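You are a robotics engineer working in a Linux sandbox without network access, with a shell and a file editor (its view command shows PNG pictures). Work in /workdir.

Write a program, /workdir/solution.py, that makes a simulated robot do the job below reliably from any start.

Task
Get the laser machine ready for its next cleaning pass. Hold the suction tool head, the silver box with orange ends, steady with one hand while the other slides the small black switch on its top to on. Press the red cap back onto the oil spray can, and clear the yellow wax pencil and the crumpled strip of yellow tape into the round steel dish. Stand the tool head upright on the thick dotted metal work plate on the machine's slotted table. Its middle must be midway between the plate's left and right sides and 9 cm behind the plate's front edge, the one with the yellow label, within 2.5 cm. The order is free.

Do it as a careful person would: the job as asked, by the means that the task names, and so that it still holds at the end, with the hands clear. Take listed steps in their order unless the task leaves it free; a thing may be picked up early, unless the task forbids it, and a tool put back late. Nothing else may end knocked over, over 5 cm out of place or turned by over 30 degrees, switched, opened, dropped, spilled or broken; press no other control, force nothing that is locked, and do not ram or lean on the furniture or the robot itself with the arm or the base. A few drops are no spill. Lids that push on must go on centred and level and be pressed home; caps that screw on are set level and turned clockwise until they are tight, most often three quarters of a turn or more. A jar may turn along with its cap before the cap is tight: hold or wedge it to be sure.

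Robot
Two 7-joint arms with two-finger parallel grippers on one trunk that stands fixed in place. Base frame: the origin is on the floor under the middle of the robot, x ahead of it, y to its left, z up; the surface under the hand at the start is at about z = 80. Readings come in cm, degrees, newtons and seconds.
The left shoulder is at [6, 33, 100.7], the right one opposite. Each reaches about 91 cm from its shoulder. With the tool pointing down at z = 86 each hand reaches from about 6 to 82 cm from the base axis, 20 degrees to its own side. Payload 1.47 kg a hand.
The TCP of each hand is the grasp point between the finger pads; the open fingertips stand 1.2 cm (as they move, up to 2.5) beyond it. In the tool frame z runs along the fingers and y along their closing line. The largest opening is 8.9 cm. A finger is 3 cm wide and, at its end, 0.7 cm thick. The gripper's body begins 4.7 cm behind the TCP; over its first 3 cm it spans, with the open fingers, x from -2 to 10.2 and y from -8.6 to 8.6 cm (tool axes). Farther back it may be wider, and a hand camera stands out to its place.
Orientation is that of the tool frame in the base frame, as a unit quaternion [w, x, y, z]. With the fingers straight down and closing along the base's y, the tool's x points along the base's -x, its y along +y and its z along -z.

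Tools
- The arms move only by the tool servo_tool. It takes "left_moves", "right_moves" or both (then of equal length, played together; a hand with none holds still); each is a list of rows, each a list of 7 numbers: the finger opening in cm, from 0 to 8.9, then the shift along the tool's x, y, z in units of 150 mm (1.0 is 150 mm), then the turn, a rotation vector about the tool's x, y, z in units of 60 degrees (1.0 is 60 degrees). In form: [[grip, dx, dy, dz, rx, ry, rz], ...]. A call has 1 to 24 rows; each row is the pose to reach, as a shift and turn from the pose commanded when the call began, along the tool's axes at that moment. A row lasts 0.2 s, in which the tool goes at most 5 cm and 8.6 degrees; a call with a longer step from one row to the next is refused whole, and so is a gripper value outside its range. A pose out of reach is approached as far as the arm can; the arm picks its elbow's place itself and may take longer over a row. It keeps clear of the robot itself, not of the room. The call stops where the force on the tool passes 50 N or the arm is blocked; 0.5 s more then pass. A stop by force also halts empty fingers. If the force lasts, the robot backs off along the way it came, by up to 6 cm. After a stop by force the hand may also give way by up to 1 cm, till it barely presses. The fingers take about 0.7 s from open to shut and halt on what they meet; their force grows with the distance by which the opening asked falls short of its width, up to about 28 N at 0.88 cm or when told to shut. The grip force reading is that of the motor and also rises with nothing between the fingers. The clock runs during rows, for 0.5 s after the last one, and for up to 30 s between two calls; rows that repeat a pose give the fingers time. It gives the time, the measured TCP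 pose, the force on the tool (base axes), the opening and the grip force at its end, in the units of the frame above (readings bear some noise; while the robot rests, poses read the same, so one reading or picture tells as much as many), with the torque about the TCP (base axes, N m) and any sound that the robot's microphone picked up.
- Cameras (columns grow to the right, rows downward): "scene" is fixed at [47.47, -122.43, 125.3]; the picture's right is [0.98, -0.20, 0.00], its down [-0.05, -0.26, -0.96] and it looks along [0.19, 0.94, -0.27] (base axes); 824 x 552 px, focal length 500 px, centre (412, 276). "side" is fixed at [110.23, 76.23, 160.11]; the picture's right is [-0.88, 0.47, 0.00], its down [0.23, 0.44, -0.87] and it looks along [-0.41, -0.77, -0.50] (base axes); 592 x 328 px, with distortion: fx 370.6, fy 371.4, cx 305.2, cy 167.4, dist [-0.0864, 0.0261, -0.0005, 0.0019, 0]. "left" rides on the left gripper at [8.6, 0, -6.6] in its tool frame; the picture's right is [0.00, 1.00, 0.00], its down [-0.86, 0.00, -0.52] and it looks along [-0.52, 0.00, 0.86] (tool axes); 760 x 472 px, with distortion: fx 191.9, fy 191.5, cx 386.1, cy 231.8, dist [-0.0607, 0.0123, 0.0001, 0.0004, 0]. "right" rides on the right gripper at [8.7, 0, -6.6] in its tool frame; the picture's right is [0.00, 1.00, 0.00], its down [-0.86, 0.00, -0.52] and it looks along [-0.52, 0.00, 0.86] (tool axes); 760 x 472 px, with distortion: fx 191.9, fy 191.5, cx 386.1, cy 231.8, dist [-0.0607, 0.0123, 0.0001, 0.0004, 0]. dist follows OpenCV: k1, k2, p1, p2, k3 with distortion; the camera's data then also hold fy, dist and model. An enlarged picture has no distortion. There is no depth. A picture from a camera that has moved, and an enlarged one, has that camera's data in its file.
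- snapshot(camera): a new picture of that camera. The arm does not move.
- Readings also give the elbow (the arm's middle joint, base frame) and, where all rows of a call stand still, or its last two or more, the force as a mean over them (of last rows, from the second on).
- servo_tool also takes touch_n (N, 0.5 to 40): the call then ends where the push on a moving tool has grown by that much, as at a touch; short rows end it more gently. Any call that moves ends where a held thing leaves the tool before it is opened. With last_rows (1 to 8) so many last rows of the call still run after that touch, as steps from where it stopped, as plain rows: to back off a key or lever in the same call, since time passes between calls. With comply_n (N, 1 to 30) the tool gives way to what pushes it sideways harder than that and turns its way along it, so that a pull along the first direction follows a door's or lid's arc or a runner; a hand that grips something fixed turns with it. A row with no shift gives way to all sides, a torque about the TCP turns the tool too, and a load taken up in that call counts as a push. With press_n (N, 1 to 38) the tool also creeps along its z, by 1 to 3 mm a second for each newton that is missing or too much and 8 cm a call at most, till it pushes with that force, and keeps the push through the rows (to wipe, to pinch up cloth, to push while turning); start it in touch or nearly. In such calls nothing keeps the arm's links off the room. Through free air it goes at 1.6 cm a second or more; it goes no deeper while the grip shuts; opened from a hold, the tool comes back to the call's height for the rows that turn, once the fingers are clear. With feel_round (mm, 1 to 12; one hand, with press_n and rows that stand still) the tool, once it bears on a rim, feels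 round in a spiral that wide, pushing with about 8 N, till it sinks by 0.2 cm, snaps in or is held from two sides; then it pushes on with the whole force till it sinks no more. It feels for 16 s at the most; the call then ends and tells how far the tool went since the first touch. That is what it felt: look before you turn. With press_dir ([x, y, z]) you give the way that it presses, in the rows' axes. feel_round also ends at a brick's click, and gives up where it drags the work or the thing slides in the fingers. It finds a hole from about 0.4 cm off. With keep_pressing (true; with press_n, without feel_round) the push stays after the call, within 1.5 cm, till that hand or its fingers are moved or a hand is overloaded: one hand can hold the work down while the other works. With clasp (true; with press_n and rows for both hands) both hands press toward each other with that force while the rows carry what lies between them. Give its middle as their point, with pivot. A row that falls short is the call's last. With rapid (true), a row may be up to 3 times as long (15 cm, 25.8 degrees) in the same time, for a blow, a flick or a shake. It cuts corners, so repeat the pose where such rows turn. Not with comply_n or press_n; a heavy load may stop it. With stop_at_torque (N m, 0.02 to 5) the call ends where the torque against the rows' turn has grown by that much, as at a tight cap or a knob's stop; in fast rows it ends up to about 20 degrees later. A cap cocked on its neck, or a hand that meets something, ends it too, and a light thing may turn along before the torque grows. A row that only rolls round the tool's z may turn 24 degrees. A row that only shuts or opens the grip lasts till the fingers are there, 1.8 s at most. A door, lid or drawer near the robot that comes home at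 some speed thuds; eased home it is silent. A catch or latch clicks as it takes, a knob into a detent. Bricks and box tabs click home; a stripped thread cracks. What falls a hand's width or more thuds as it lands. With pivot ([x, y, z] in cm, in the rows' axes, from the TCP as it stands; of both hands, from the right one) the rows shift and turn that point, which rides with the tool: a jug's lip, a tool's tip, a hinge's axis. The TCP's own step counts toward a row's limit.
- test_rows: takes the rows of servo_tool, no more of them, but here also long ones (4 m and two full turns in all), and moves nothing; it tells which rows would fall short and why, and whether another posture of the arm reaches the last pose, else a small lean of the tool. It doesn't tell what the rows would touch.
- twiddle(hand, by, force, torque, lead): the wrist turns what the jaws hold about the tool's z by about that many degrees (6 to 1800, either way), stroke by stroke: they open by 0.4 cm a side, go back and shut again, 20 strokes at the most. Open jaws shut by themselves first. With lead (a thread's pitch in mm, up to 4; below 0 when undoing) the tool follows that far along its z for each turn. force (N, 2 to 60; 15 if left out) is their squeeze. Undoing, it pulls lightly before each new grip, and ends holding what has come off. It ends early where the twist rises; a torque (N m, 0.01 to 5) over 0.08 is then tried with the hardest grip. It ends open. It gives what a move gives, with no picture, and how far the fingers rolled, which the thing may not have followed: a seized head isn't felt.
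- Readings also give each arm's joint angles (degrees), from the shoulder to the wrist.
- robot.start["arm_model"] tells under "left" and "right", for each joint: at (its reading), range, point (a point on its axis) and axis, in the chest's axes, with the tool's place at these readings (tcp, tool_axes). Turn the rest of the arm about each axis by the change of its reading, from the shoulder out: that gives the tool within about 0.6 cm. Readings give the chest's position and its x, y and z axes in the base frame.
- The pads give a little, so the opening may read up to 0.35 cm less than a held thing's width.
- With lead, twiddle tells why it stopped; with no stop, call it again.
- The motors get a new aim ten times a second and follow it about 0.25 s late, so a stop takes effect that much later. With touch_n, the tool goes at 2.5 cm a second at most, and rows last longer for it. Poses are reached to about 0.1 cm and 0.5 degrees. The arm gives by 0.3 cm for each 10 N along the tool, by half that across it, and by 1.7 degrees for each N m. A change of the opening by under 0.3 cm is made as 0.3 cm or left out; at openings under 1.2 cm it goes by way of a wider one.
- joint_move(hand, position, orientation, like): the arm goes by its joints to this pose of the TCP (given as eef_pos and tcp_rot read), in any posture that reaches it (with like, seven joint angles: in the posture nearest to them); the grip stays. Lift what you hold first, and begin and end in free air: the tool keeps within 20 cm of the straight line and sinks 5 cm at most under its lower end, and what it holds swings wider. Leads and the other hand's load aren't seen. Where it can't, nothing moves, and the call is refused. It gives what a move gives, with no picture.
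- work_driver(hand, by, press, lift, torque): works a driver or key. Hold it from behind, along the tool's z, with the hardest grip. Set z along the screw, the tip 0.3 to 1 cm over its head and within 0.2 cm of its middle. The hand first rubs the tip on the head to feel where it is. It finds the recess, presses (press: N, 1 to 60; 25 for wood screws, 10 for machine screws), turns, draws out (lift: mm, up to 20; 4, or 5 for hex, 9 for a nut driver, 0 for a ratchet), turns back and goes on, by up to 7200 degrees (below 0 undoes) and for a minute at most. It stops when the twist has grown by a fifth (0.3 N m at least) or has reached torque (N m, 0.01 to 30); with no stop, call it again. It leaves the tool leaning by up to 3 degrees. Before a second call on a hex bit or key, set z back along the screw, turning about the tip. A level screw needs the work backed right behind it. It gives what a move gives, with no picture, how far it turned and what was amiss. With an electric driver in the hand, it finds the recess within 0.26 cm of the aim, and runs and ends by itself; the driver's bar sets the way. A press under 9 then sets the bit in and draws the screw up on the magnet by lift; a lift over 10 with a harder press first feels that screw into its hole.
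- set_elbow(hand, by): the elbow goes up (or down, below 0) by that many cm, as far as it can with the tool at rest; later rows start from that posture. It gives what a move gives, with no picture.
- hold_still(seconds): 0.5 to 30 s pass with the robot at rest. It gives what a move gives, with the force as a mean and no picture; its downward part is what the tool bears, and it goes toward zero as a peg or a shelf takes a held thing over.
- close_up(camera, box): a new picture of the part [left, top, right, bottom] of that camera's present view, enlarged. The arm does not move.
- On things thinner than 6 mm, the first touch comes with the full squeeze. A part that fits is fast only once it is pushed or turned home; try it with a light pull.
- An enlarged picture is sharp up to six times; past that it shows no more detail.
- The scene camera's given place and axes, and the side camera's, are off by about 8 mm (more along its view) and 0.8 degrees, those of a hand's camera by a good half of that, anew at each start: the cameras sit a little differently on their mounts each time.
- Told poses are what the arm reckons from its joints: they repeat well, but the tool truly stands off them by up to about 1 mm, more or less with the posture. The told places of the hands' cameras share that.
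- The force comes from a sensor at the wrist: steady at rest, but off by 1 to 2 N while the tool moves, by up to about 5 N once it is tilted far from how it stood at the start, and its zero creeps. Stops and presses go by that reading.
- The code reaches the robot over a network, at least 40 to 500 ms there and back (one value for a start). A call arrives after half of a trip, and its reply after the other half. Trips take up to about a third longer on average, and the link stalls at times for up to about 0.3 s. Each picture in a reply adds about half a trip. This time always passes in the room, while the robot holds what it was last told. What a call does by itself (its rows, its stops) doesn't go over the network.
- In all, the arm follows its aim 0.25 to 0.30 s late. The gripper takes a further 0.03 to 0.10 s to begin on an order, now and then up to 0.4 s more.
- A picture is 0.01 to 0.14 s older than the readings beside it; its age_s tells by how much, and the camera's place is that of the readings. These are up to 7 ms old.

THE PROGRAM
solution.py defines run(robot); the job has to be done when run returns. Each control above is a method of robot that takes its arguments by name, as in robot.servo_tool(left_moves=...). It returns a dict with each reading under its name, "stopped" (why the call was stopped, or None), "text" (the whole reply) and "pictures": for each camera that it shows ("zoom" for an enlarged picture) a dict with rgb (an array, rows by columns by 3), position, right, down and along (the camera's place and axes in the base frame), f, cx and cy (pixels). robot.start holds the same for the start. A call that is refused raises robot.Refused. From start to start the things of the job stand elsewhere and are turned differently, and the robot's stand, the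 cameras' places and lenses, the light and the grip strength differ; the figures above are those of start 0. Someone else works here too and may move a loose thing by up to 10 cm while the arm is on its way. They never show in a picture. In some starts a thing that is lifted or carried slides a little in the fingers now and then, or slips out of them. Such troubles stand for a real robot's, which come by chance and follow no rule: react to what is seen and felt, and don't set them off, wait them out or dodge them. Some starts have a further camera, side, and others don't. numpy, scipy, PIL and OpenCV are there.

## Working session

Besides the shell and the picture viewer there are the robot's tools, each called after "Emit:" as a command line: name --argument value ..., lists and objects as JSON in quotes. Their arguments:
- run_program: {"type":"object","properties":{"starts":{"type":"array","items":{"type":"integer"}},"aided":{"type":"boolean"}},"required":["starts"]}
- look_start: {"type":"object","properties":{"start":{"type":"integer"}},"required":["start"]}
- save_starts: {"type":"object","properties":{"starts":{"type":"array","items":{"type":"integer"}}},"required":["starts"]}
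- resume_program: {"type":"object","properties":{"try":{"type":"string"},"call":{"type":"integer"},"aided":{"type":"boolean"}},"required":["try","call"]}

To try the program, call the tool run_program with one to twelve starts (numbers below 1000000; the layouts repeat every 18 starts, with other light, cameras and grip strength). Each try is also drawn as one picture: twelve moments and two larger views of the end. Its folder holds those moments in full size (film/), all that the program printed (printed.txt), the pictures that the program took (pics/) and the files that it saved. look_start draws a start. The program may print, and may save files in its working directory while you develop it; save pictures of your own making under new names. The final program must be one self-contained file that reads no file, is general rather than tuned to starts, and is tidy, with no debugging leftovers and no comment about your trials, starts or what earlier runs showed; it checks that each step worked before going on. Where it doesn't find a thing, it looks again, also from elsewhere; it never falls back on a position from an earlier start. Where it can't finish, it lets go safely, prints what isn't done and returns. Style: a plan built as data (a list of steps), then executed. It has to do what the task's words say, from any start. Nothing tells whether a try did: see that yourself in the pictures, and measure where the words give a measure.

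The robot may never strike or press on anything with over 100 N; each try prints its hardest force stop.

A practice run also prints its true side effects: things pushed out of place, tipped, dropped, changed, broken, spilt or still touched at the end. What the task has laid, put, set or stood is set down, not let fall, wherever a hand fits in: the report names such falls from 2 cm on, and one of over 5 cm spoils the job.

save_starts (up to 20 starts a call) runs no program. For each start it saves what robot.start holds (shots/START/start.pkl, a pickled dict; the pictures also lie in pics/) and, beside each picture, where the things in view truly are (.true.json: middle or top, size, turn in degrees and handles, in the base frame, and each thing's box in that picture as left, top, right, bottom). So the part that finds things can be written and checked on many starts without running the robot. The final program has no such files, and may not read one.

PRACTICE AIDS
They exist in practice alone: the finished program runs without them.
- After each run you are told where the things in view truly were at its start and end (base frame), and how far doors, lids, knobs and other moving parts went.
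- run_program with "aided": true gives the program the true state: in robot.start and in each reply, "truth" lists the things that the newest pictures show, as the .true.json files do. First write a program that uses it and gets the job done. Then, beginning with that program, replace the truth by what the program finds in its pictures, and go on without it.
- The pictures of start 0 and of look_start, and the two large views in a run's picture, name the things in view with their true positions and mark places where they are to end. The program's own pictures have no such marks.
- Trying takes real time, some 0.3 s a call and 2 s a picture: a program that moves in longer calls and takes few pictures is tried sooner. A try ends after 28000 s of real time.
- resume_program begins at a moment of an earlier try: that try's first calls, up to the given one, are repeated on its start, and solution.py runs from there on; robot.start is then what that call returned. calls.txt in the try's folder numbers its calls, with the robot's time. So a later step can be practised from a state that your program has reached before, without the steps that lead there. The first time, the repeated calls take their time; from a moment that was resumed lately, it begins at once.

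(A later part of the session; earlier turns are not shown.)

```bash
            raise Trouble("the cap does not sit well in the fingers")
        return hand.pose.inverse() @ cap

    def put_cap_on(self):
        self.need("cap", "can")
        scene = self.scene
        option = self.begin(self.rank(pick_options(scene, self.hands, "cap", scene.poses["can"].pos)))
        hand = option.hand
        if not self.cap_sits():
            self.set_cap(hand, self.approach(option, "cap"))
        else:
            hand.move(option.poses[1])
        self.look(hand, "cap")
        if not self.cap_sits():
            raise Trouble("the cap does not sit on the can")
        self.press_cap(hand)

    def set_cap(self, hand, grasp):
        scene = self.scene
        if hand.feel(grasp, 3, 0.5):
            raise Trouble("the fingers met something on their way to the cap")
        self.grasp(hand, "cap", CAP_SQUEEZE, (5.7, 6.9))
        self.take_up(hand, "cap")
        held = Pose(np.array([0, 0, CAP_GRIP]), np.diag([1.0, -1.0, -1.0]))
        for _ in range(3):
            planned = scene.poses["can"]
            option = self.begin(self.rank(capping_options(scene, hand, held), posture=hand.posture))
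            self.carry(hand, "cap", option.poses[1:3])
            self.look(hand, "can")
            if not self.has_moved("can", planned):
                break
        seat = scene.poses["can"] @ planned.inverse() @ option.poses[4] @ held
        self.carry(hand, "cap", [(seat @ held.inverse()).at_height(hand.pose.pos[2])], 2.0)
        down = seat @ self.held_cap(hand, held).inverse()
        self.carry(hand, "cap", [down.at_height(hand.pose.pos[2])])
        if not hand.feel(down.shifted(-1.0 * UP), 3, 0.25) or hand.pose.pos[2] > down.pos[2] + 1.2:
            raise Trouble("the cap does not slip over the can")
        hand.feel(hand.pose.shifted(-1.5 * UP), 10, 0.1)
        self.release(hand, "cap", 7.5, upright(seat.pos))
        hand.move(hand.pose.shifted(12 * UP), 2.0)

    def press_cap(self, hand):
        """Pushes on the cap's middle with shut fingers; its height tells whether it is home."""
        top = Pose(self.scene.poses["cap"].pos + (CAP_HEIGHT + tip_reach(0)) * UP, hand.pose.axes)
        hand.grip(0.0)
        hand.move(top.shifted(1.2 * UP))
        hand.feel(top.shifted(-1.6 * UP), 32, 0.1)
        hand.servo(top.shifted(1.8 * UP), 1.0)
        home = hand.feel(top.shifted(-1.0 * UP), 2, 0.1) and abs(hand.pose.pos[2] - top.pos[2]) < 0.3
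        hand.move(top.shifted(8 * UP))
        if not home:
            raise Trouble("the cap has not gone home")
        self.achieved.add("cap")

    # ---- the end

    def clear_hands(self):
        for hand in self.hands:
            self.park(hand)
        self.achieved.add("hands")


Step = namedtuple("Step", "result what act tries")
PLAN = [
    Step("switch", "switch the tool head on", Job.switch_on, 6),
    Step("cap", "press the cap onto the can", Job.put_cap_on, 8),
    *(Step(name, f"clear the {name} (pencil or tape) into the dish",
           partial(Job.clear_away, name=name), 8) for name in STRIPS),
    Step("head", "stand the tool head on the work plate", Job.stand_head, 8),
    Step("hands", "bring the hands clear", Job.clear_hands, 2),
]


def carry_out(step, job, errors):
    for _ in range(step.tries):
        if step.result in job.achieved:
            return
        try:
            step.act(job)
        except errors as trouble:
            print(f"Trying to {step.what}: {trouble}")
            try:
                job.recover()
            except errors as further:
                print(f"Trying to let go safely: {further}")


def run(robot):
    job = Job(robot)
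    for step in PLAN:
        carry_out(step, job, (Trouble, robot.Refused))
    undone = [step.what for step in PLAN if step.result not in job.achieved]
    print("Not done: " + "; ".join(undone) if undone else "All done.")
E
bash dev/build.sh; cat > tmp/t6.py <<'E'
import sys,time,glob; sys.path.insert(0,'dev')
from rv import *
for run in sorted(glob.glob('runs/01[23]_start*'))[int(sys.argv[1])::2]:
    run=run[5:]; P=load(run)[:10]; sc=Scene(); sc.views=[p['view'] for p in P]; T={}; t=time.time()
    for p in P: T.update(p['truth'])
    s=run
    for name in KINDS:
        score,p=sc.find(name)
        if p is None: s+=' none'; continue
        sc.poses[name]=p
        if name in('plate','can','dish'): continue
        c=p.point((0,0,{'head':9.7,'cap':2.3}.get(name,0))); tr=[T[n][0] for n in {'head':['head'],'cap':['lid']}.get(name,('pencil','tape')) if n in T]
        e=min((c-t for t in tr),key=norm) if tr else c*0
        s+=f' | {name[0]} {score:.2f} '+(f'{norm(e[:2]):.1f},{e[2]:.1f} t{p.tilt:.0f}' if norm(e)<3 else f'X{c.round().astype(int)}')
    pts=coloured_points("yellow",sc.views,(8,-70,79.5),(sc.front-15,60,87))
    for o in STRIPS: pts=pts[distance_to_block(pts,sc.block(o))>.8]
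    R=[r for r in hunt(STRIP,sc.views,pts) if min(norm(r[1].pos-sc.poses[o].pos) for o in STRIPS)>4]
    print(s,'| 3rd',len(pts),R and (round(R[0][0],2),R[0][1].pos.round()),f'{time.time()-t:.0f}s',flush=True)
E
(python tmp/t6.py 0 > tmp/o0 &  python tmp/t6.py 1 > tmp/o1; wait); cat tmp/o0 tmp/o1
```

```text
012_start1 | h 0.71 0.0,0.0 t0 | c 0.74 0.2,0.0 t0 | f 0.86 0.1,0.0 t0 | s 0.79 0.0,0.2 t0 | 3rd 619 [] 35s
012_start2 | h 1.07 0.1,0.0 t0 | c 0.74 0.2,0.0 t0 | f 1.13 0.2,0.0 t0 | s 0.81 0.3,0.2 t0 | 3rd 538 [] 35s
012_start4 | h 0.74 0.2,0.0 t0 | c 0.82 0.2,0.0 t0 | f 1.06 0.2,0.0 t0 | s 0.68 0.3,0.2 t0 | 3rd 598 [] 33sTraceback (most recent call last):
  File "/workdir/tmp/t6.py", line 16, in <module>
    for o in STRIPS: pts=pts[distance_to_block(pts,sc.block(o))>.8]
                                                   ~~~~~~~~^^^
  File "/workdir/dev/prog.py", line 830, in block
    return Block(self.poses[owner] @ upright(top), *sizes)
                 ~~~~~~~~~~^^^^^^^
KeyError: 'second strip'
Traceback (most recent call last):
  File "/workdir/tmp/t6.py", line 16, in <module>
    for o in STRIPS: pts=pts[distance_to_block(pts,sc.block(o))>.8]
                                                   ~~~~~~~~^^^
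  File "/workdir/dev/prog.py", line 830, in block
    return Block(self.poses[owner] @ upright(top), *sizes)
                 ~~~~~~~~~~^^^^^^^
KeyError: 'second strip'
```

```bash
cd /workdir && ls && ls dev tmp runs && wc -l dev/p*.py && cat dev/p1_geometry.py
```

```text
data
dev
dev_v1
pics
runs
shots
solution.py
start0
tmp
dev:
__pycache__
base.py
build.sh
cam.py
ed.py
fake.py
mont.py
p1_geometry.py
p2_vision.py
p3_arms.py
p4_planning.py
p5_job.py
plot.py
probe.py
prog.py
rv.py
show.sh
sol_trace.py
trace_run.py
truth.py

runs:
002_start0
003_start0
003_start12
004_start0
005_start0
006_start0
007_start0
009_start0
010_start0
011_start0
012_start1
012_start2
012_start3
012_start4
013_start10
013_start11
013_start12
013_start5
013_start6
013_start7
013_start8
013_start9

tmp:
a.png
c1.py
c2.py
c3.py
col.py
h1.py
h2.py
k2.py
kin.py
m_scene0.png
m_scene1.png
o0
o1
p1.py
p2.py
r1.py
s1.py
t1.py
t2.py
t3.py
t4.py
t5.py
t6.py
v1.py
   124 dev/p1_geometry.py
   374 dev/p2_vision.py
   224 dev/p3_arms.py
   318 dev/p4_planning.py
   438 dev/p5_job.py
     9 dev/plot.py
    13 dev/probe.py
  1478 dev/prog.py
  2978 total
"""Gets the laser machine ready for its next cleaning pass.

Lengths are in cm and angles in degrees, in the base frame; joint angles are in radians.
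"""
from collections import namedtuple
from copy import copy
from functools import cached_property, partial
from itertools import combinations, product

import cv2
import numpy as np
from scipy.optimize import least_squares
from scipy.spatial import cKDTree
from scipy.spatial.transform import Rotation


class Trouble(Exception):
    """A step did not go as planned."""


# ---------------------------------------------------------------- geometry

UP = np.array([0.0, 0.0, 1.0])


def norm(v):
    return np.linalg.norm(v, axis=-1)


def unit(v):
    return np.asarray(v, float) / np.maximum(norm(v), 1e-9)[..., None]


def wrap(angle, period=360.0):
    return (angle + period / 2) % period - period / 2


def bearing(v):
    return float(np.degrees(np.arctan2(v[1], v[0])))


def about(axis, angle):
    return Rotation.from_euler(axis, angle, degrees=True).as_matrix()


def flat_grid(reach, cell):
    return np.stack(np.meshgrid(*(np.arange(-r, r, cell) for r in reach), [0.0]), -1)[:, :, 0]


class Pose(namedtuple("Pose", "pos axes")):
    """A place and three axes (the columns of a rotation matrix)."""

    def __matmul__(self, other):
        return Pose(self.point(other.pos), self.axes @ other.axes)

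    def point(self, local):
        return self.pos + np.asarray(local, float) @ self.axes.T

    def local(self, point):
        return (np.asarray(point, float) - self.pos) @ self.axes

    def inverse(self):
        return Pose(self.local(np.zeros(3)), self.axes.T)

    def shifted(self, by):
        return Pose(self.pos + by, self.axes)

    def backed(self, by):
        return self.shifted(-by * self.axes[:, 2])

    def at_height(self, z):
        return self.shifted((z - self.pos[2]) * UP)

    def toward(self, other, part):
        turn = Rotation.from_matrix(self.axes.T @ other.axes).as_rotvec()
        return Pose(self.pos + part * (other.pos - self.pos),
                    self.axes @ Rotation.from_rotvec(part * turn).as_matrix())

    def gap(self, other):
        """The distance and the angle to another pose."""
        angle = Rotation.from_matrix(self.axes.T @ other.axes).magnitude()
        return float(norm(other.pos - self.pos)), float(np.degrees(angle))

    @property
    def turn(self):
        return bearing(self.axes[:, 1]) - 90.0

    @property
    def tilt(self):
        return float(np.degrees(np.arccos(np.clip(self.axes[2, 2], -1, 1))))


def upright(pos, turn=0.0):
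    return Pose(np.array(pos, float), about("z", turn))


def tool_pose(pos, heading, lean=0.0):
    """Fingers down, camera on the side of the heading; a lean tips the fingers that way."""
    axes = about("z", heading) @ about("y", -lean) @ np.diag([1.0, -1.0, -1.0])
    return Pose(np.array(pos, float), axes)


def path_through(poses, step=8.0, turn=25.0):
    """The given poses with evenly spaced ones between them."""
    path = [poses[0]]
    for a, b in zip(poses, poses[1:]):
        n = int(np.ceil(max(*np.divide(a.gap(b), (step, turn)), 1)))
        path += [a.toward(b, k / n) for k in range(1, n + 1)]
    return path


# A column that reaches down from its pose: a rectangle of these half sides, grown by the radius.
Block = namedtuple("Block", "pose half radius depth wall", defaults=[np.inf])


def distance_to_block(points, block):
    local = block.pose.local(points)
    across = norm(np.maximum(np.abs(local[..., :2]) - block.half, 0)) - block.radius
    across = np.maximum(across, -across - block.wall)
    along = np.maximum(local[..., 2], -local[..., 2] - block.depth)
    outside = np.hypot(np.maximum(across, 0), np.maximum(along, 0))
    return outside + np.minimum(np.maximum(across, along), 0)
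```

```bash
cd /workdir && cat dev/p2_vision.py
```

```text
# ---------------------------------------------------------------- pictures

HUES = {"red": (1.0, 10.0), "orange": (35.0, 10.0), "yellow": (61.0, 13.0)}
GRIPPER_SLOPE = 0.72  # below this slope of its rays a hand camera sees the gripper's body


class View:
    """A hand camera's picture, with the camera's place corrected by its mount error."""

    def __init__(self, picture, mount):
        self.rgb = np.ascontiguousarray(picture["rgb"])
        self.focal = np.array([picture["f"], picture.get("fy", picture["f"])])
        self.centre = np.array([picture["cx"], picture["cy"]]) - 0.5
        self.dist = np.array(picture.get("dist", np.zeros(5)), float)
        axes = np.column_stack([picture["right"], picture["down"], picture["along"]])
        self.told = Pose(np.array(picture["position"], float),
                         Rotation.from_matrix(axes).as_matrix())
        self.size = np.array(self.rgb.shape[1::-1])
        self.layers = {}
        self.remount(mount)

    def remount(self, mount):
        self.pose = self.told @ Pose(mount[:3], Rotation.from_rotvec(mount[3:]).as_matrix())

    def project(self, points):
        """Pixels of base-frame points; those behind the camera or its gripper go far off."""
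        x, y, z = np.moveaxis(self.pose.local(points).astype(np.float32), -1, 0)
        hidden = (z < 0.3 * np.hypot(x, y)) | (y > GRIPPER_SLOPE * z)
        z = np.where(hidden, np.inf, z)
        x, y = x / z, y / z
        if self.dist.any():
            k1, k2, p1, p2, k3 = self.dist.tolist()
            r2 = x * x + y * y
            gain = 1 + r2 * (k1 + r2 * (k2 + r2 * k3))
            x, y = (x * gain + 2 * p1 * x * y + p2 * (r2 + 2 * x * x),
                    y * gain + 2 * p2 * x * y + p1 * (r2 + 2 * y * y))
        pixels = (np.stack([x, y], -1) * self.focal + self.centre).astype(np.float32)
        pixels[hidden] = -1e4
        return pixels

    def shows(self, points, border=4):
        pixels = self.project(points)
        return ((pixels > border) & (pixels < self.size - border)).all(-1)

    def rays(self, pixels):
        flat = ((np.asarray(pixels, float) - self.centre) / self.focal).reshape(-1, 1, 2)
        flat = cv2.undistortPointsIter(flat, np.eye(3), self.dist, None, None,
                                       (cv2.TERM_CRITERIA_COUNT, 20, 0))[:, 0]
        return unit(np.column_stack([flat, np.ones(len(flat))])) @ self.pose.axes.T

    @cached_property
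    def hsv(self):
        """Hue, saturation and value, white-balanced on the picture's grey parts."""
        rgb = cv2.GaussianBlur(self.rgb.astype(np.float32), (0, 0), 0.6)
        some = rgb[::4, ::4].reshape(-1, 3)
        top = some.max(1)
        grey = some[(top > 35) & (top < 235) & (some.min(1) > 0.65 * top)]
        if len(grey) > 200:
            rgb /= np.median(grey / grey.mean(1, keepdims=True), axis=0)
        return cv2.cvtColor(rgb / 255, cv2.COLOR_RGB2HSV)

    def colour(self, name):
        hue, saturation, value = np.moveaxis(self.hsv, -1, 0)
        middle, spread = HUES[name]
        return (np.clip((spread - np.abs(wrap(hue - middle))) / 4 + 0.5, 0, 1)
                * np.clip((saturation - 0.22) / 0.2, 0, 1)
                * np.clip((value - 0.08) / 0.08, 0, 1)).astype(np.float32)

    def edges(self):
        """Each pixel's edge strength (0 to 1) and direction, as a double-angle vector."""
        sigma = 0.7 if self.dist.any() else 1.2
        smooth = cv2.GaussianBlur(self.rgb.astype(np.float32), (0, 0), sigma)
        gx, gy = cv2.Sobel(smooth, -1, 1, 0) / 8, cv2.Sobel(smooth, -1, 0, 1) / 8
        xx, yy, xy = (gx * gx).mean(2), (gy * gy).mean(2), (gx * gy).mean(2)
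        slope = np.sqrt(xx + yy) + 1e-3
        return np.dstack([xx - yy, 2 * xy]) / (slope * (slope + 6))[..., None]

    def sample(self, name, pixels, blur=0.0):
        """Reads the edge layer or a colour layer at a table of pixels."""
        if (name, 0.0) not in self.layers:
            self.layers[name, 0.0] = self.edges() if name == "edges" else self.colour(name)
        if (name, blur) not in self.layers:
            self.layers[name, blur] = cv2.GaussianBlur(self.layers[name, 0.0], (0, 0), blur)
        return cv2.remap(self.layers[name, blur], np.ascontiguousarray(pixels), None,
                         cv2.INTER_LINEAR)


# ---------------------------------------------------------------- camera calibration

def find_features(view):
    """SIFT features of the view, unrolled about the vertical; rays in the camera's axes."""
    size, scale = 900, 440.0

    def directions(row, column):
        x, y = (row - size / 2) / scale, (column - size / 2) / scale
        return unit(np.stack([2 * x, 2 * y, x * x + y * y - 1], -1))

    pixels = view.project(view.pose.pos + 20 * directions(*np.mgrid[:size, :size]))
    seen = ((pixels > 8) & (pixels < view.size - 8)).all(-1).astype(np.uint8)
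    grey = cv2.remap(cv2.cvtColor(view.rgb, cv2.COLOR_RGB2GRAY), pixels, None, cv2.INTER_CUBIC)
    sift = cv2.SIFT_create(2500, contrastThreshold=0.012, enable_precise_upscale=True)
    points, codes = sift.detectAndCompute(grey, cv2.erode(seen, np.ones((11, 11), np.uint8)))
    if len(points) < 10:
        raise Trouble("a hand camera shows next to nothing")
    column, row = np.array([p.pt for p in points]).T
    return directions(row, column) @ view.pose.axes, codes


def calibrate(views):
    """Finds how the camera really sits on its hand, and the points in space that it saw."""
    features = [find_features(view) for view in views]
    matches = []
    for i, j in combinations(range(len(views)), 2):
        if norm(views[i].pose.pos - views[j].pose.pos) > 4:
            for best, second in cv2.BFMatcher().knnMatch(features[i][1], features[j][1], 2):
                if best.distance < 0.88 * second.distance:
                    matches.append((i, j, features[i][0][best.queryIdx],
                                    features[j][0][best.trainIdx]))
    if len(matches) < 100:
        raise Trouble("the views have too little in common to calibrate a camera")
    first, second, rays_a, rays_b = map(np.array, zip(*matches))

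    def sight_lines(mount):
        for view in views:
            view.remount(mount)
        pos, axes = map(np.array, zip(*(view.pose for view in views)))
        return (pos[first], np.einsum("nij,nj->ni", axes[first], rays_a),
                pos[second], np.einsum("nij,nj->ni", axes[second], rays_b))

    def miss(mount):
        pa, a, pb, b = sight_lines(mount)
        na, nb = np.cross(unit(pb - pa), a), np.cross(unit(pb - pa), b)
        return (na * b).sum(1) / np.hypot(norm(na), norm(nb))

    mount, likely = np.zeros(6), np.array([1.0, 1.0, 1.0, 0.02, 0.02, 0.02])
    for gate, noise in ((0.05, 0.008), (0.012, 0.002), (0.005, 0.001)):
        good = np.abs(miss(mount)) < gate
        mount = least_squares(lambda m: np.r_[miss(m)[good] / noise, m / likely], mount,
                              loss="cauchy", x_scale=likely).x
    good = np.abs(miss(mount)) < 0.003
    if good.sum() < 60:
        raise Trouble("the views do not agree on how a camera sits")
    pa, a, pb, b = (part[good] for part in sight_lines(mount))
    across = np.cross(a, b)
    depth = (np.cross(pb - pa, b) * across).sum(1) / np.maximum(norm(across), 1e-6) ** 2
    return mount, (pa + depth[:, None] * a)[(depth > 8) & (norm(across) > 0.12)]


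# ---------------------------------------------------------------- what the things look like

def ring(radius, z, centre=(0.0, 0.0), count=32, arc=(0, 360)):
    """Short strokes round a level circle, or along an arc of it."""
    angle = np.radians(np.linspace(*arc, 2 * count + 1)[1::2, None] + [-0.5, 0.5])
    return np.stack([centre[0] + radius * np.cos(angle), centre[1] + radius * np.sin(angle),
                     np.full_like(angle, z)], -1)


def line(a, b, count):
    """Short strokes along a straight edge."""
    part = (np.arange(count)[:, None] + [0.48, 0.52]) / count
    return np.asarray(a, float) + part[..., None] * np.subtract(b, a)


# Strokes lie on a thing's edges; spots are points that have (+1) or lack (-1) its colour.
Shape = namedtuple("Shape", "strokes colour spots weights")


def shape(strokes, colour=None, has=(), lacks=()):
    weights = [1 / len(has) for _ in has] + [-1 / len(lacks) for _ in lacks]
    return Shape(np.concatenate(strokes), colour, np.array([*has, *lacks]), np.array(weights))


# The tool head: its origin is under its middle, y runs to the end with the ribbed stub.
STUB = np.array([0.17, 5.6, 0.0])
STUB_WIDTH, HEAD_HEIGHT, BODY_HEIGHT, FOOT = 4.1, 19.4, 12.5, (-3.15, 1.3)
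SWITCH = np.array([-0.25, -7.8, BODY_HEIGHT])
SWITCH_HALF, SWITCH_TRAVEL = 0.8, 0.9
END_PROFILE = [(-3.15, 11.2), (-2.4, 12.45), (-1.0, 12.7), (0.6, 12.7), (2.0, 12.1), (3.0, 10.4)]
HEAD = shape(
    [ring(1.76, HEAD_HEIGHT, STUB, 20), ring(2.04, 19.08, STUB, 20), ring(2.52, 12.95, STUB, 16)]
    + [line((-1.1, y, 12.35), (0.55, y, 12.35), 2)
       for slot in range(-2, 3) for y in -3.0 + 0.8 * slot + np.array([-0.17, 0.17])]
    + [line((a[0], y, a[1]), (b[0], y, b[1]), 1)
       for a, b in zip(END_PROFILE, END_PROFILE[1:]) for y in (-11.15, -10.3, 10.3, 11.15)],
    "orange",
    has=[(x, y, z) for x, z in END_PROFILE for y in (-10.75, 10.75)]
    + list(ring(2.35, 13.2, STUB, 6)[:, 0]),
    lacks=[(0, y, BODY_HEIGHT) for y in (-8, -5, -2, 1)] + [STUB + HEAD_HEIGHT * UP])
OUTLINE = [(-3.15, 0.1), (-2.85, 6.0), (-2.55, 11.3), (-1.0, 12.7), (1.4, 12.4), (2.9, 10.6),
           (3.25, 8.8), (2.3, 4.7), (1.3, 0.1)]
WHOLE_HEAD = shape(
    [ring(2.0, z, STUB, 10) for z in (14.5, 16.0, 17.5, 18.4)]
    + [ring(2.04, 19.08, STUB, 20), ring(2.52, 12.95, STUB, 10)]
    + [line((a[0], y, a[1]), (b[0], y, b[1]), int(np.hypot(*np.subtract(a, b)) / 2.5) + 1)
       for a, b in zip(OUTLINE, OUTLINE[1:] + OUTLINE[:1]) for y in (-11.15, -10.3, 10.3, 11.15)],
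    "orange",
    has=[(0.92 * x, y, 0.3 + 0.95 * z) for x, z in OUTLINE for y in (-10.75, 10.75)]
    + list(ring(2.35, 13.2, STUB, 6)[:, 0]),
    lacks=[(0, y, z) for y in (-7, -2, 2, 7) for z in (3, 9)] + [STUB + 18 * UP])
SLIDER = shape([line((-0.5, y, 0.45), (0.5, y, 0.45), 5) for y in (-0.85, 0.85)]
               + [line((x, -0.6, 0.45), (x, 0.6, 0.45), 3) for x in (-0.7, 0.7)])

CAN_RADIUS, CAN_HEIGHT, CAP_SEAT = 3.3, 16.2, 13.0
CAN = shape([ring(0.76, 15.98, count=12), ring(1.32, 14.94, count=16), ring(1.6, 14.94, count=20),
             ring(3.22, 12.62, count=36), ring(3.3, 0.4, count=12)])

CAP_HEIGHT = 4.55
CAP = shape([ring(3.17, 4.3), ring(3.28, 0.05, count=16)], "red",
            has=[*ring(2.4, 4.4, count=10)[:, 0], *ring(2.6, 0.8, count=10)[:, 0]],
            lacks=ring(5.2, 2.3, count=12)[:, 0])
HELD_CAP = shape([ring(3.28, 0.02, count=16, arc=(-45, 45)),
                  ring(3.0, 4.48, count=16, arc=(135, 225))], "red",
                 has=ring(3.28, 0.35, count=8, arc=(-40, 40))[:, 0],
                 lacks=ring(3.28, -0.35, count=8, arc=(-40, 40))[:, 0])
AROUND_CAP = np.vstack([ring(4.6, z)[:, 0] for z in (-0.8, CAP_HEIGHT)])

# The pencil and the tape: the origin is in the middle and x runs along them.
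STRIP_HALF, STRIP_HEIGHT = 6.1, 0.4
STRIP = shape([line((-5.5, y, 0), (5.5, y, 0), 8) for y in (-0.45, 0.45)]
              + [line((x, -0.3, 0), (x, 0.3, 0), 3) for x in (-STRIP_HALF, STRIP_HALF)], "yellow",
              has=[(x, 0, 0) for x in np.linspace(-5.4, 5.4, 15)],
              lacks=[(x, y, 0) for x in (-4.5, -1.5, 1.5, 4.5) for y in (-1.3, 1.3)]
              + [(x, 0, 0) for x in (-7.2, -6.7, 6.7, 7.2)])

DISH_RADIUS, DISH_HEIGHT, DISH_FLOOR = 7.5, 4.2, 1.4
DISH = shape([ring(7.5, DISH_HEIGHT, count=36), ring(6.28, DISH_FLOOR, count=36)])

# The work plate: its origin is midway along its front edge, level with the dotted top; x runs back.
PLATE_HEIGHT, PLATE_HALF = 14.0, 16.0
LABEL = np.array([0.0, -0.9, -2.8])
PLATE = shape(
    [line((6, y, 0), (40, y, 0), 16) for y in (-15.85, 15.85)]
    + [line((0, y, -1.55), (4, y, -1.55), 3) for y in (-PLATE_HALF, PLATE_HALF)]
    + [line((x, -15, z), (x, 15, z), 10) for x, z in ((0, -3.8), (0, -1.55), (5.85, 0))]
    + [ring(r, 0, (2.55, y), 8) for r in (0.95, 1.4) for y in (-13.7, 13.7)],
    "yellow",
    has=[LABEL + (0, y, z) for y in (-2.2, 0, 2.2) for z in (-0.45, 0.45)],
    lacks=[LABEL + (0, y, z) for y, z in ((-4.2, 0), (4.2, 0), (0, -2.2), (0, 2.2))])


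# ---------------------------------------------------------------- finding things

def match(model, views, pos, axes, blur=0.0, edge_weight=1.0):
    """How well the shape fits the views at each of these places and axes (1 is very well)."""
    scores, rows = np.zeros(len(pos)), np.broadcast_to(axes, (len(pos), 3, 3)).transpose(0, 2, 1)
    for start in range(0, len(pos), 5000):
        part = slice(start, start + 5000)
        if edge_weight:
            ends = model.strokes.reshape(-1, 3) @ rows[part] + pos[part, None]
        if model.colour:
            spots = model.spots @ rows[part] + pos[part, None]
        for view in views:
            if edge_weight:
                pixels = view.project(ends)
                tx, ty = np.moveaxis(unit(pixels[:, 1::2] - pixels[:, ::2]), -1, 0)
                edge = view.sample("edges", (pixels[:, ::2] + pixels[:, 1::2]) / 2, blur)
                along = edge[..., 0] * (ty * ty - tx * tx) - edge[..., 1] * 2 * tx * ty
                scores[part] += edge_weight * along.mean(1)
            if model.colour:
                scores[part] += view.sample(model.colour, view.project(spots), blur) @ model.weights
    return scores / len(views)


def search(model, views, guess, span, step, keep=1, **how):
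    """The best poses on a grid of x, y and turn about the guess, each with its score."""
    ticks = [size * np.arange(-round(reach / size), round(reach / size) + 1)
             for reach, size in zip(span, (step[0], step[0], step[1]))]
    grid = np.stack(np.meshgrid(*ticks), -1).reshape(-1, 3)
    pos, turn = guess.pos + grid * (1, 1, 0), grid[:, 2]
    axes = about("z", turn[:, None]) @ guess.axes
    scores, found = match(model, views, pos, axes, **how), []
    for _ in range(keep):
        best = scores.argmax()
        found.append((scores[best], Pose(pos[best], axes[best])))
        scores[(norm(pos - pos[best]) < 2.5) & (np.abs(wrap(turn - turn[best])) < 30)] = -9
    return found


def polish(model, views, guess, step, turns):
    """Closes in on the best pose near the guess; gives its score and the pose."""
    for size, blur in ((step, 1.0), (step / 3, 0.0), (step / 9, 0.0)):
        span = (3 * size, 3 * size, 12 * size * turns)
        (score, guess), = search(model, views, guess, span, (size, 4 * size), blur=blur)
    return score, guess


def locate(model, views, guess, span):
    """Scored poses of the shape within the span (x, y, turn) of the guess."""
    if model.colour:
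        rough = search(model, views, guess, span, (0.9, 8.0), 4, blur=1.5, edge_weight=0)
    else:
        rough = search(model, views, guess, span, (0.5, 8.0), 4, blur=1.2)
    return [polish(model, views, pose, 0.3, span[2] > 0) for _, pose in [*rough, (0, guess)]]


def best_of(found):
    return max(found, key=lambda pair: pair[0], default=(-np.inf, None))


def evolve(model, views, pos, axes, stages):
    """Improves poses by random moves every way; a stage is (poses kept, tries, size, blur)."""
    rng = np.random.default_rng(0)
    coloured = model.spots[model.weights > 0]
    middle = coloured.mean(0)
    radius, centres = norm(coloured - middle).mean(), pos + axes @ middle
    for keep, tries, size, blur in stages:
        moves = size * rng.normal(size=(len(axes), tries, 6)) * rng.random((len(axes), tries, 1))
        moves[:, 0] = 0
        turns = Rotation.from_rotvec(moves[..., 3:].reshape(-1, 3) / radius).as_matrix()
        centres = (centres[:, None] + moves[..., :3]).reshape(-1, 3)
        axes = turns @ np.repeat(axes, tries, 0)
        scores = match(model, views, centres - axes @ middle, axes, blur, blur < 2)
        best = scores.reshape(-1, tries).argmax(1) + np.arange(0, len(scores), tries)
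        best = best[np.argsort(-scores[best])[:keep]]
        centres, axes, scores = centres[best], axes[best], scores[best]
    return [(score, Pose(centre - turn @ middle, turn))
            for score, centre, turn in zip(scores, centres, axes)]


FINE_STAGES = [(8, 100, size, blur) for size, blur in
               ((1.0, 1.5), (0.8, 1.5), (0.6, 1.0), (0.5, 1.0), (0.4, 1.0), (0.3, 0), (0.2, 0), (0.1, 0))]
ROUGH_STAGES = [(1000, 1, 0, 2.0), (500, 30, 1.5, 2.0), (250, 30, 1.0, 2.0), (100, 30, 1.0, 1.5),
                (40, 50, 1.0, 1.5), (16, 80, 1.0, 1.5)]


def settle(model, views, guesses):
    """Scored poses, tilted or not, near the guesses."""
    pos, axes = map(np.array, zip(*guesses))
    return evolve(model, views, pos, axes, FINE_STAGES)


def coloured_points(colour, views, low, high):
    """Points within these bounds that have the colour in the views that show them."""
    points = np.random.default_rng(0).uniform(low, high, (800, 800, 3))
    strength, weights = 0.0, 1e-3
    for view in views:
        weight = view.shows(points) / norm(points - view.pose.pos)
        strength += weight * view.sample(colour, view.project(points), 1.0)
        weights += weight
    strength = (strength / weights).ravel()
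    best = np.argsort(-strength)[:1500]
    return points.reshape(-1, 3)[best[strength[best] > 0.4]]


def hunt(model, views, points):
    """Scored poses of a thing that lies anyhow, with two of its coloured spots on these points."""
    rng = np.random.default_rng(0)
    if len(points) < 2:
        return []
    pairs = [rng.choice(source, (2, 400000)) for source in (points, model.spots[model.weights > 0])]
    apart, wanted = (norm(b - a) for a, b in pairs)
    fitting = np.flatnonzero((np.abs(apart - wanted) < 0.7) & (wanted > 0.6 * wanted.max()))[:20000]
    if not len(fitting):
        return []
    frames = []
    for a, b in (pair[:, fitting] for pair in pairs):
        x = unit(b - a)
        y = unit(np.cross(x, rng.normal(size=x.shape)))
        frames.append(((a + b) / 2, np.stack([x, y, np.cross(x, y)], -1)))
    (there, seen), (here, own) = frames
    axes = seen @ own.transpose(0, 2, 1)
    pos = there - (axes @ here[..., None])[..., 0]
    return evolve(model, views, pos, axes, ROUGH_STAGES + FINE_STAGES)


def locate_held_cap(view, guess):
    """Where the cap sits between the fingers; the guess's x points to the camera's side."""
    shifts = flat_grid((2.0, 2.0), 0.04).reshape(-1, 3)[:, (0, 2, 1)]
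    pos = guess.point(shifts)
    scores = match(HELD_CAP, [view], pos, guess.axes, blur=1.0)
    best = (scores - 0.05 * norm(shifts)).argmax()
    return scores[best], Pose(pos[best], guess.axes)
```

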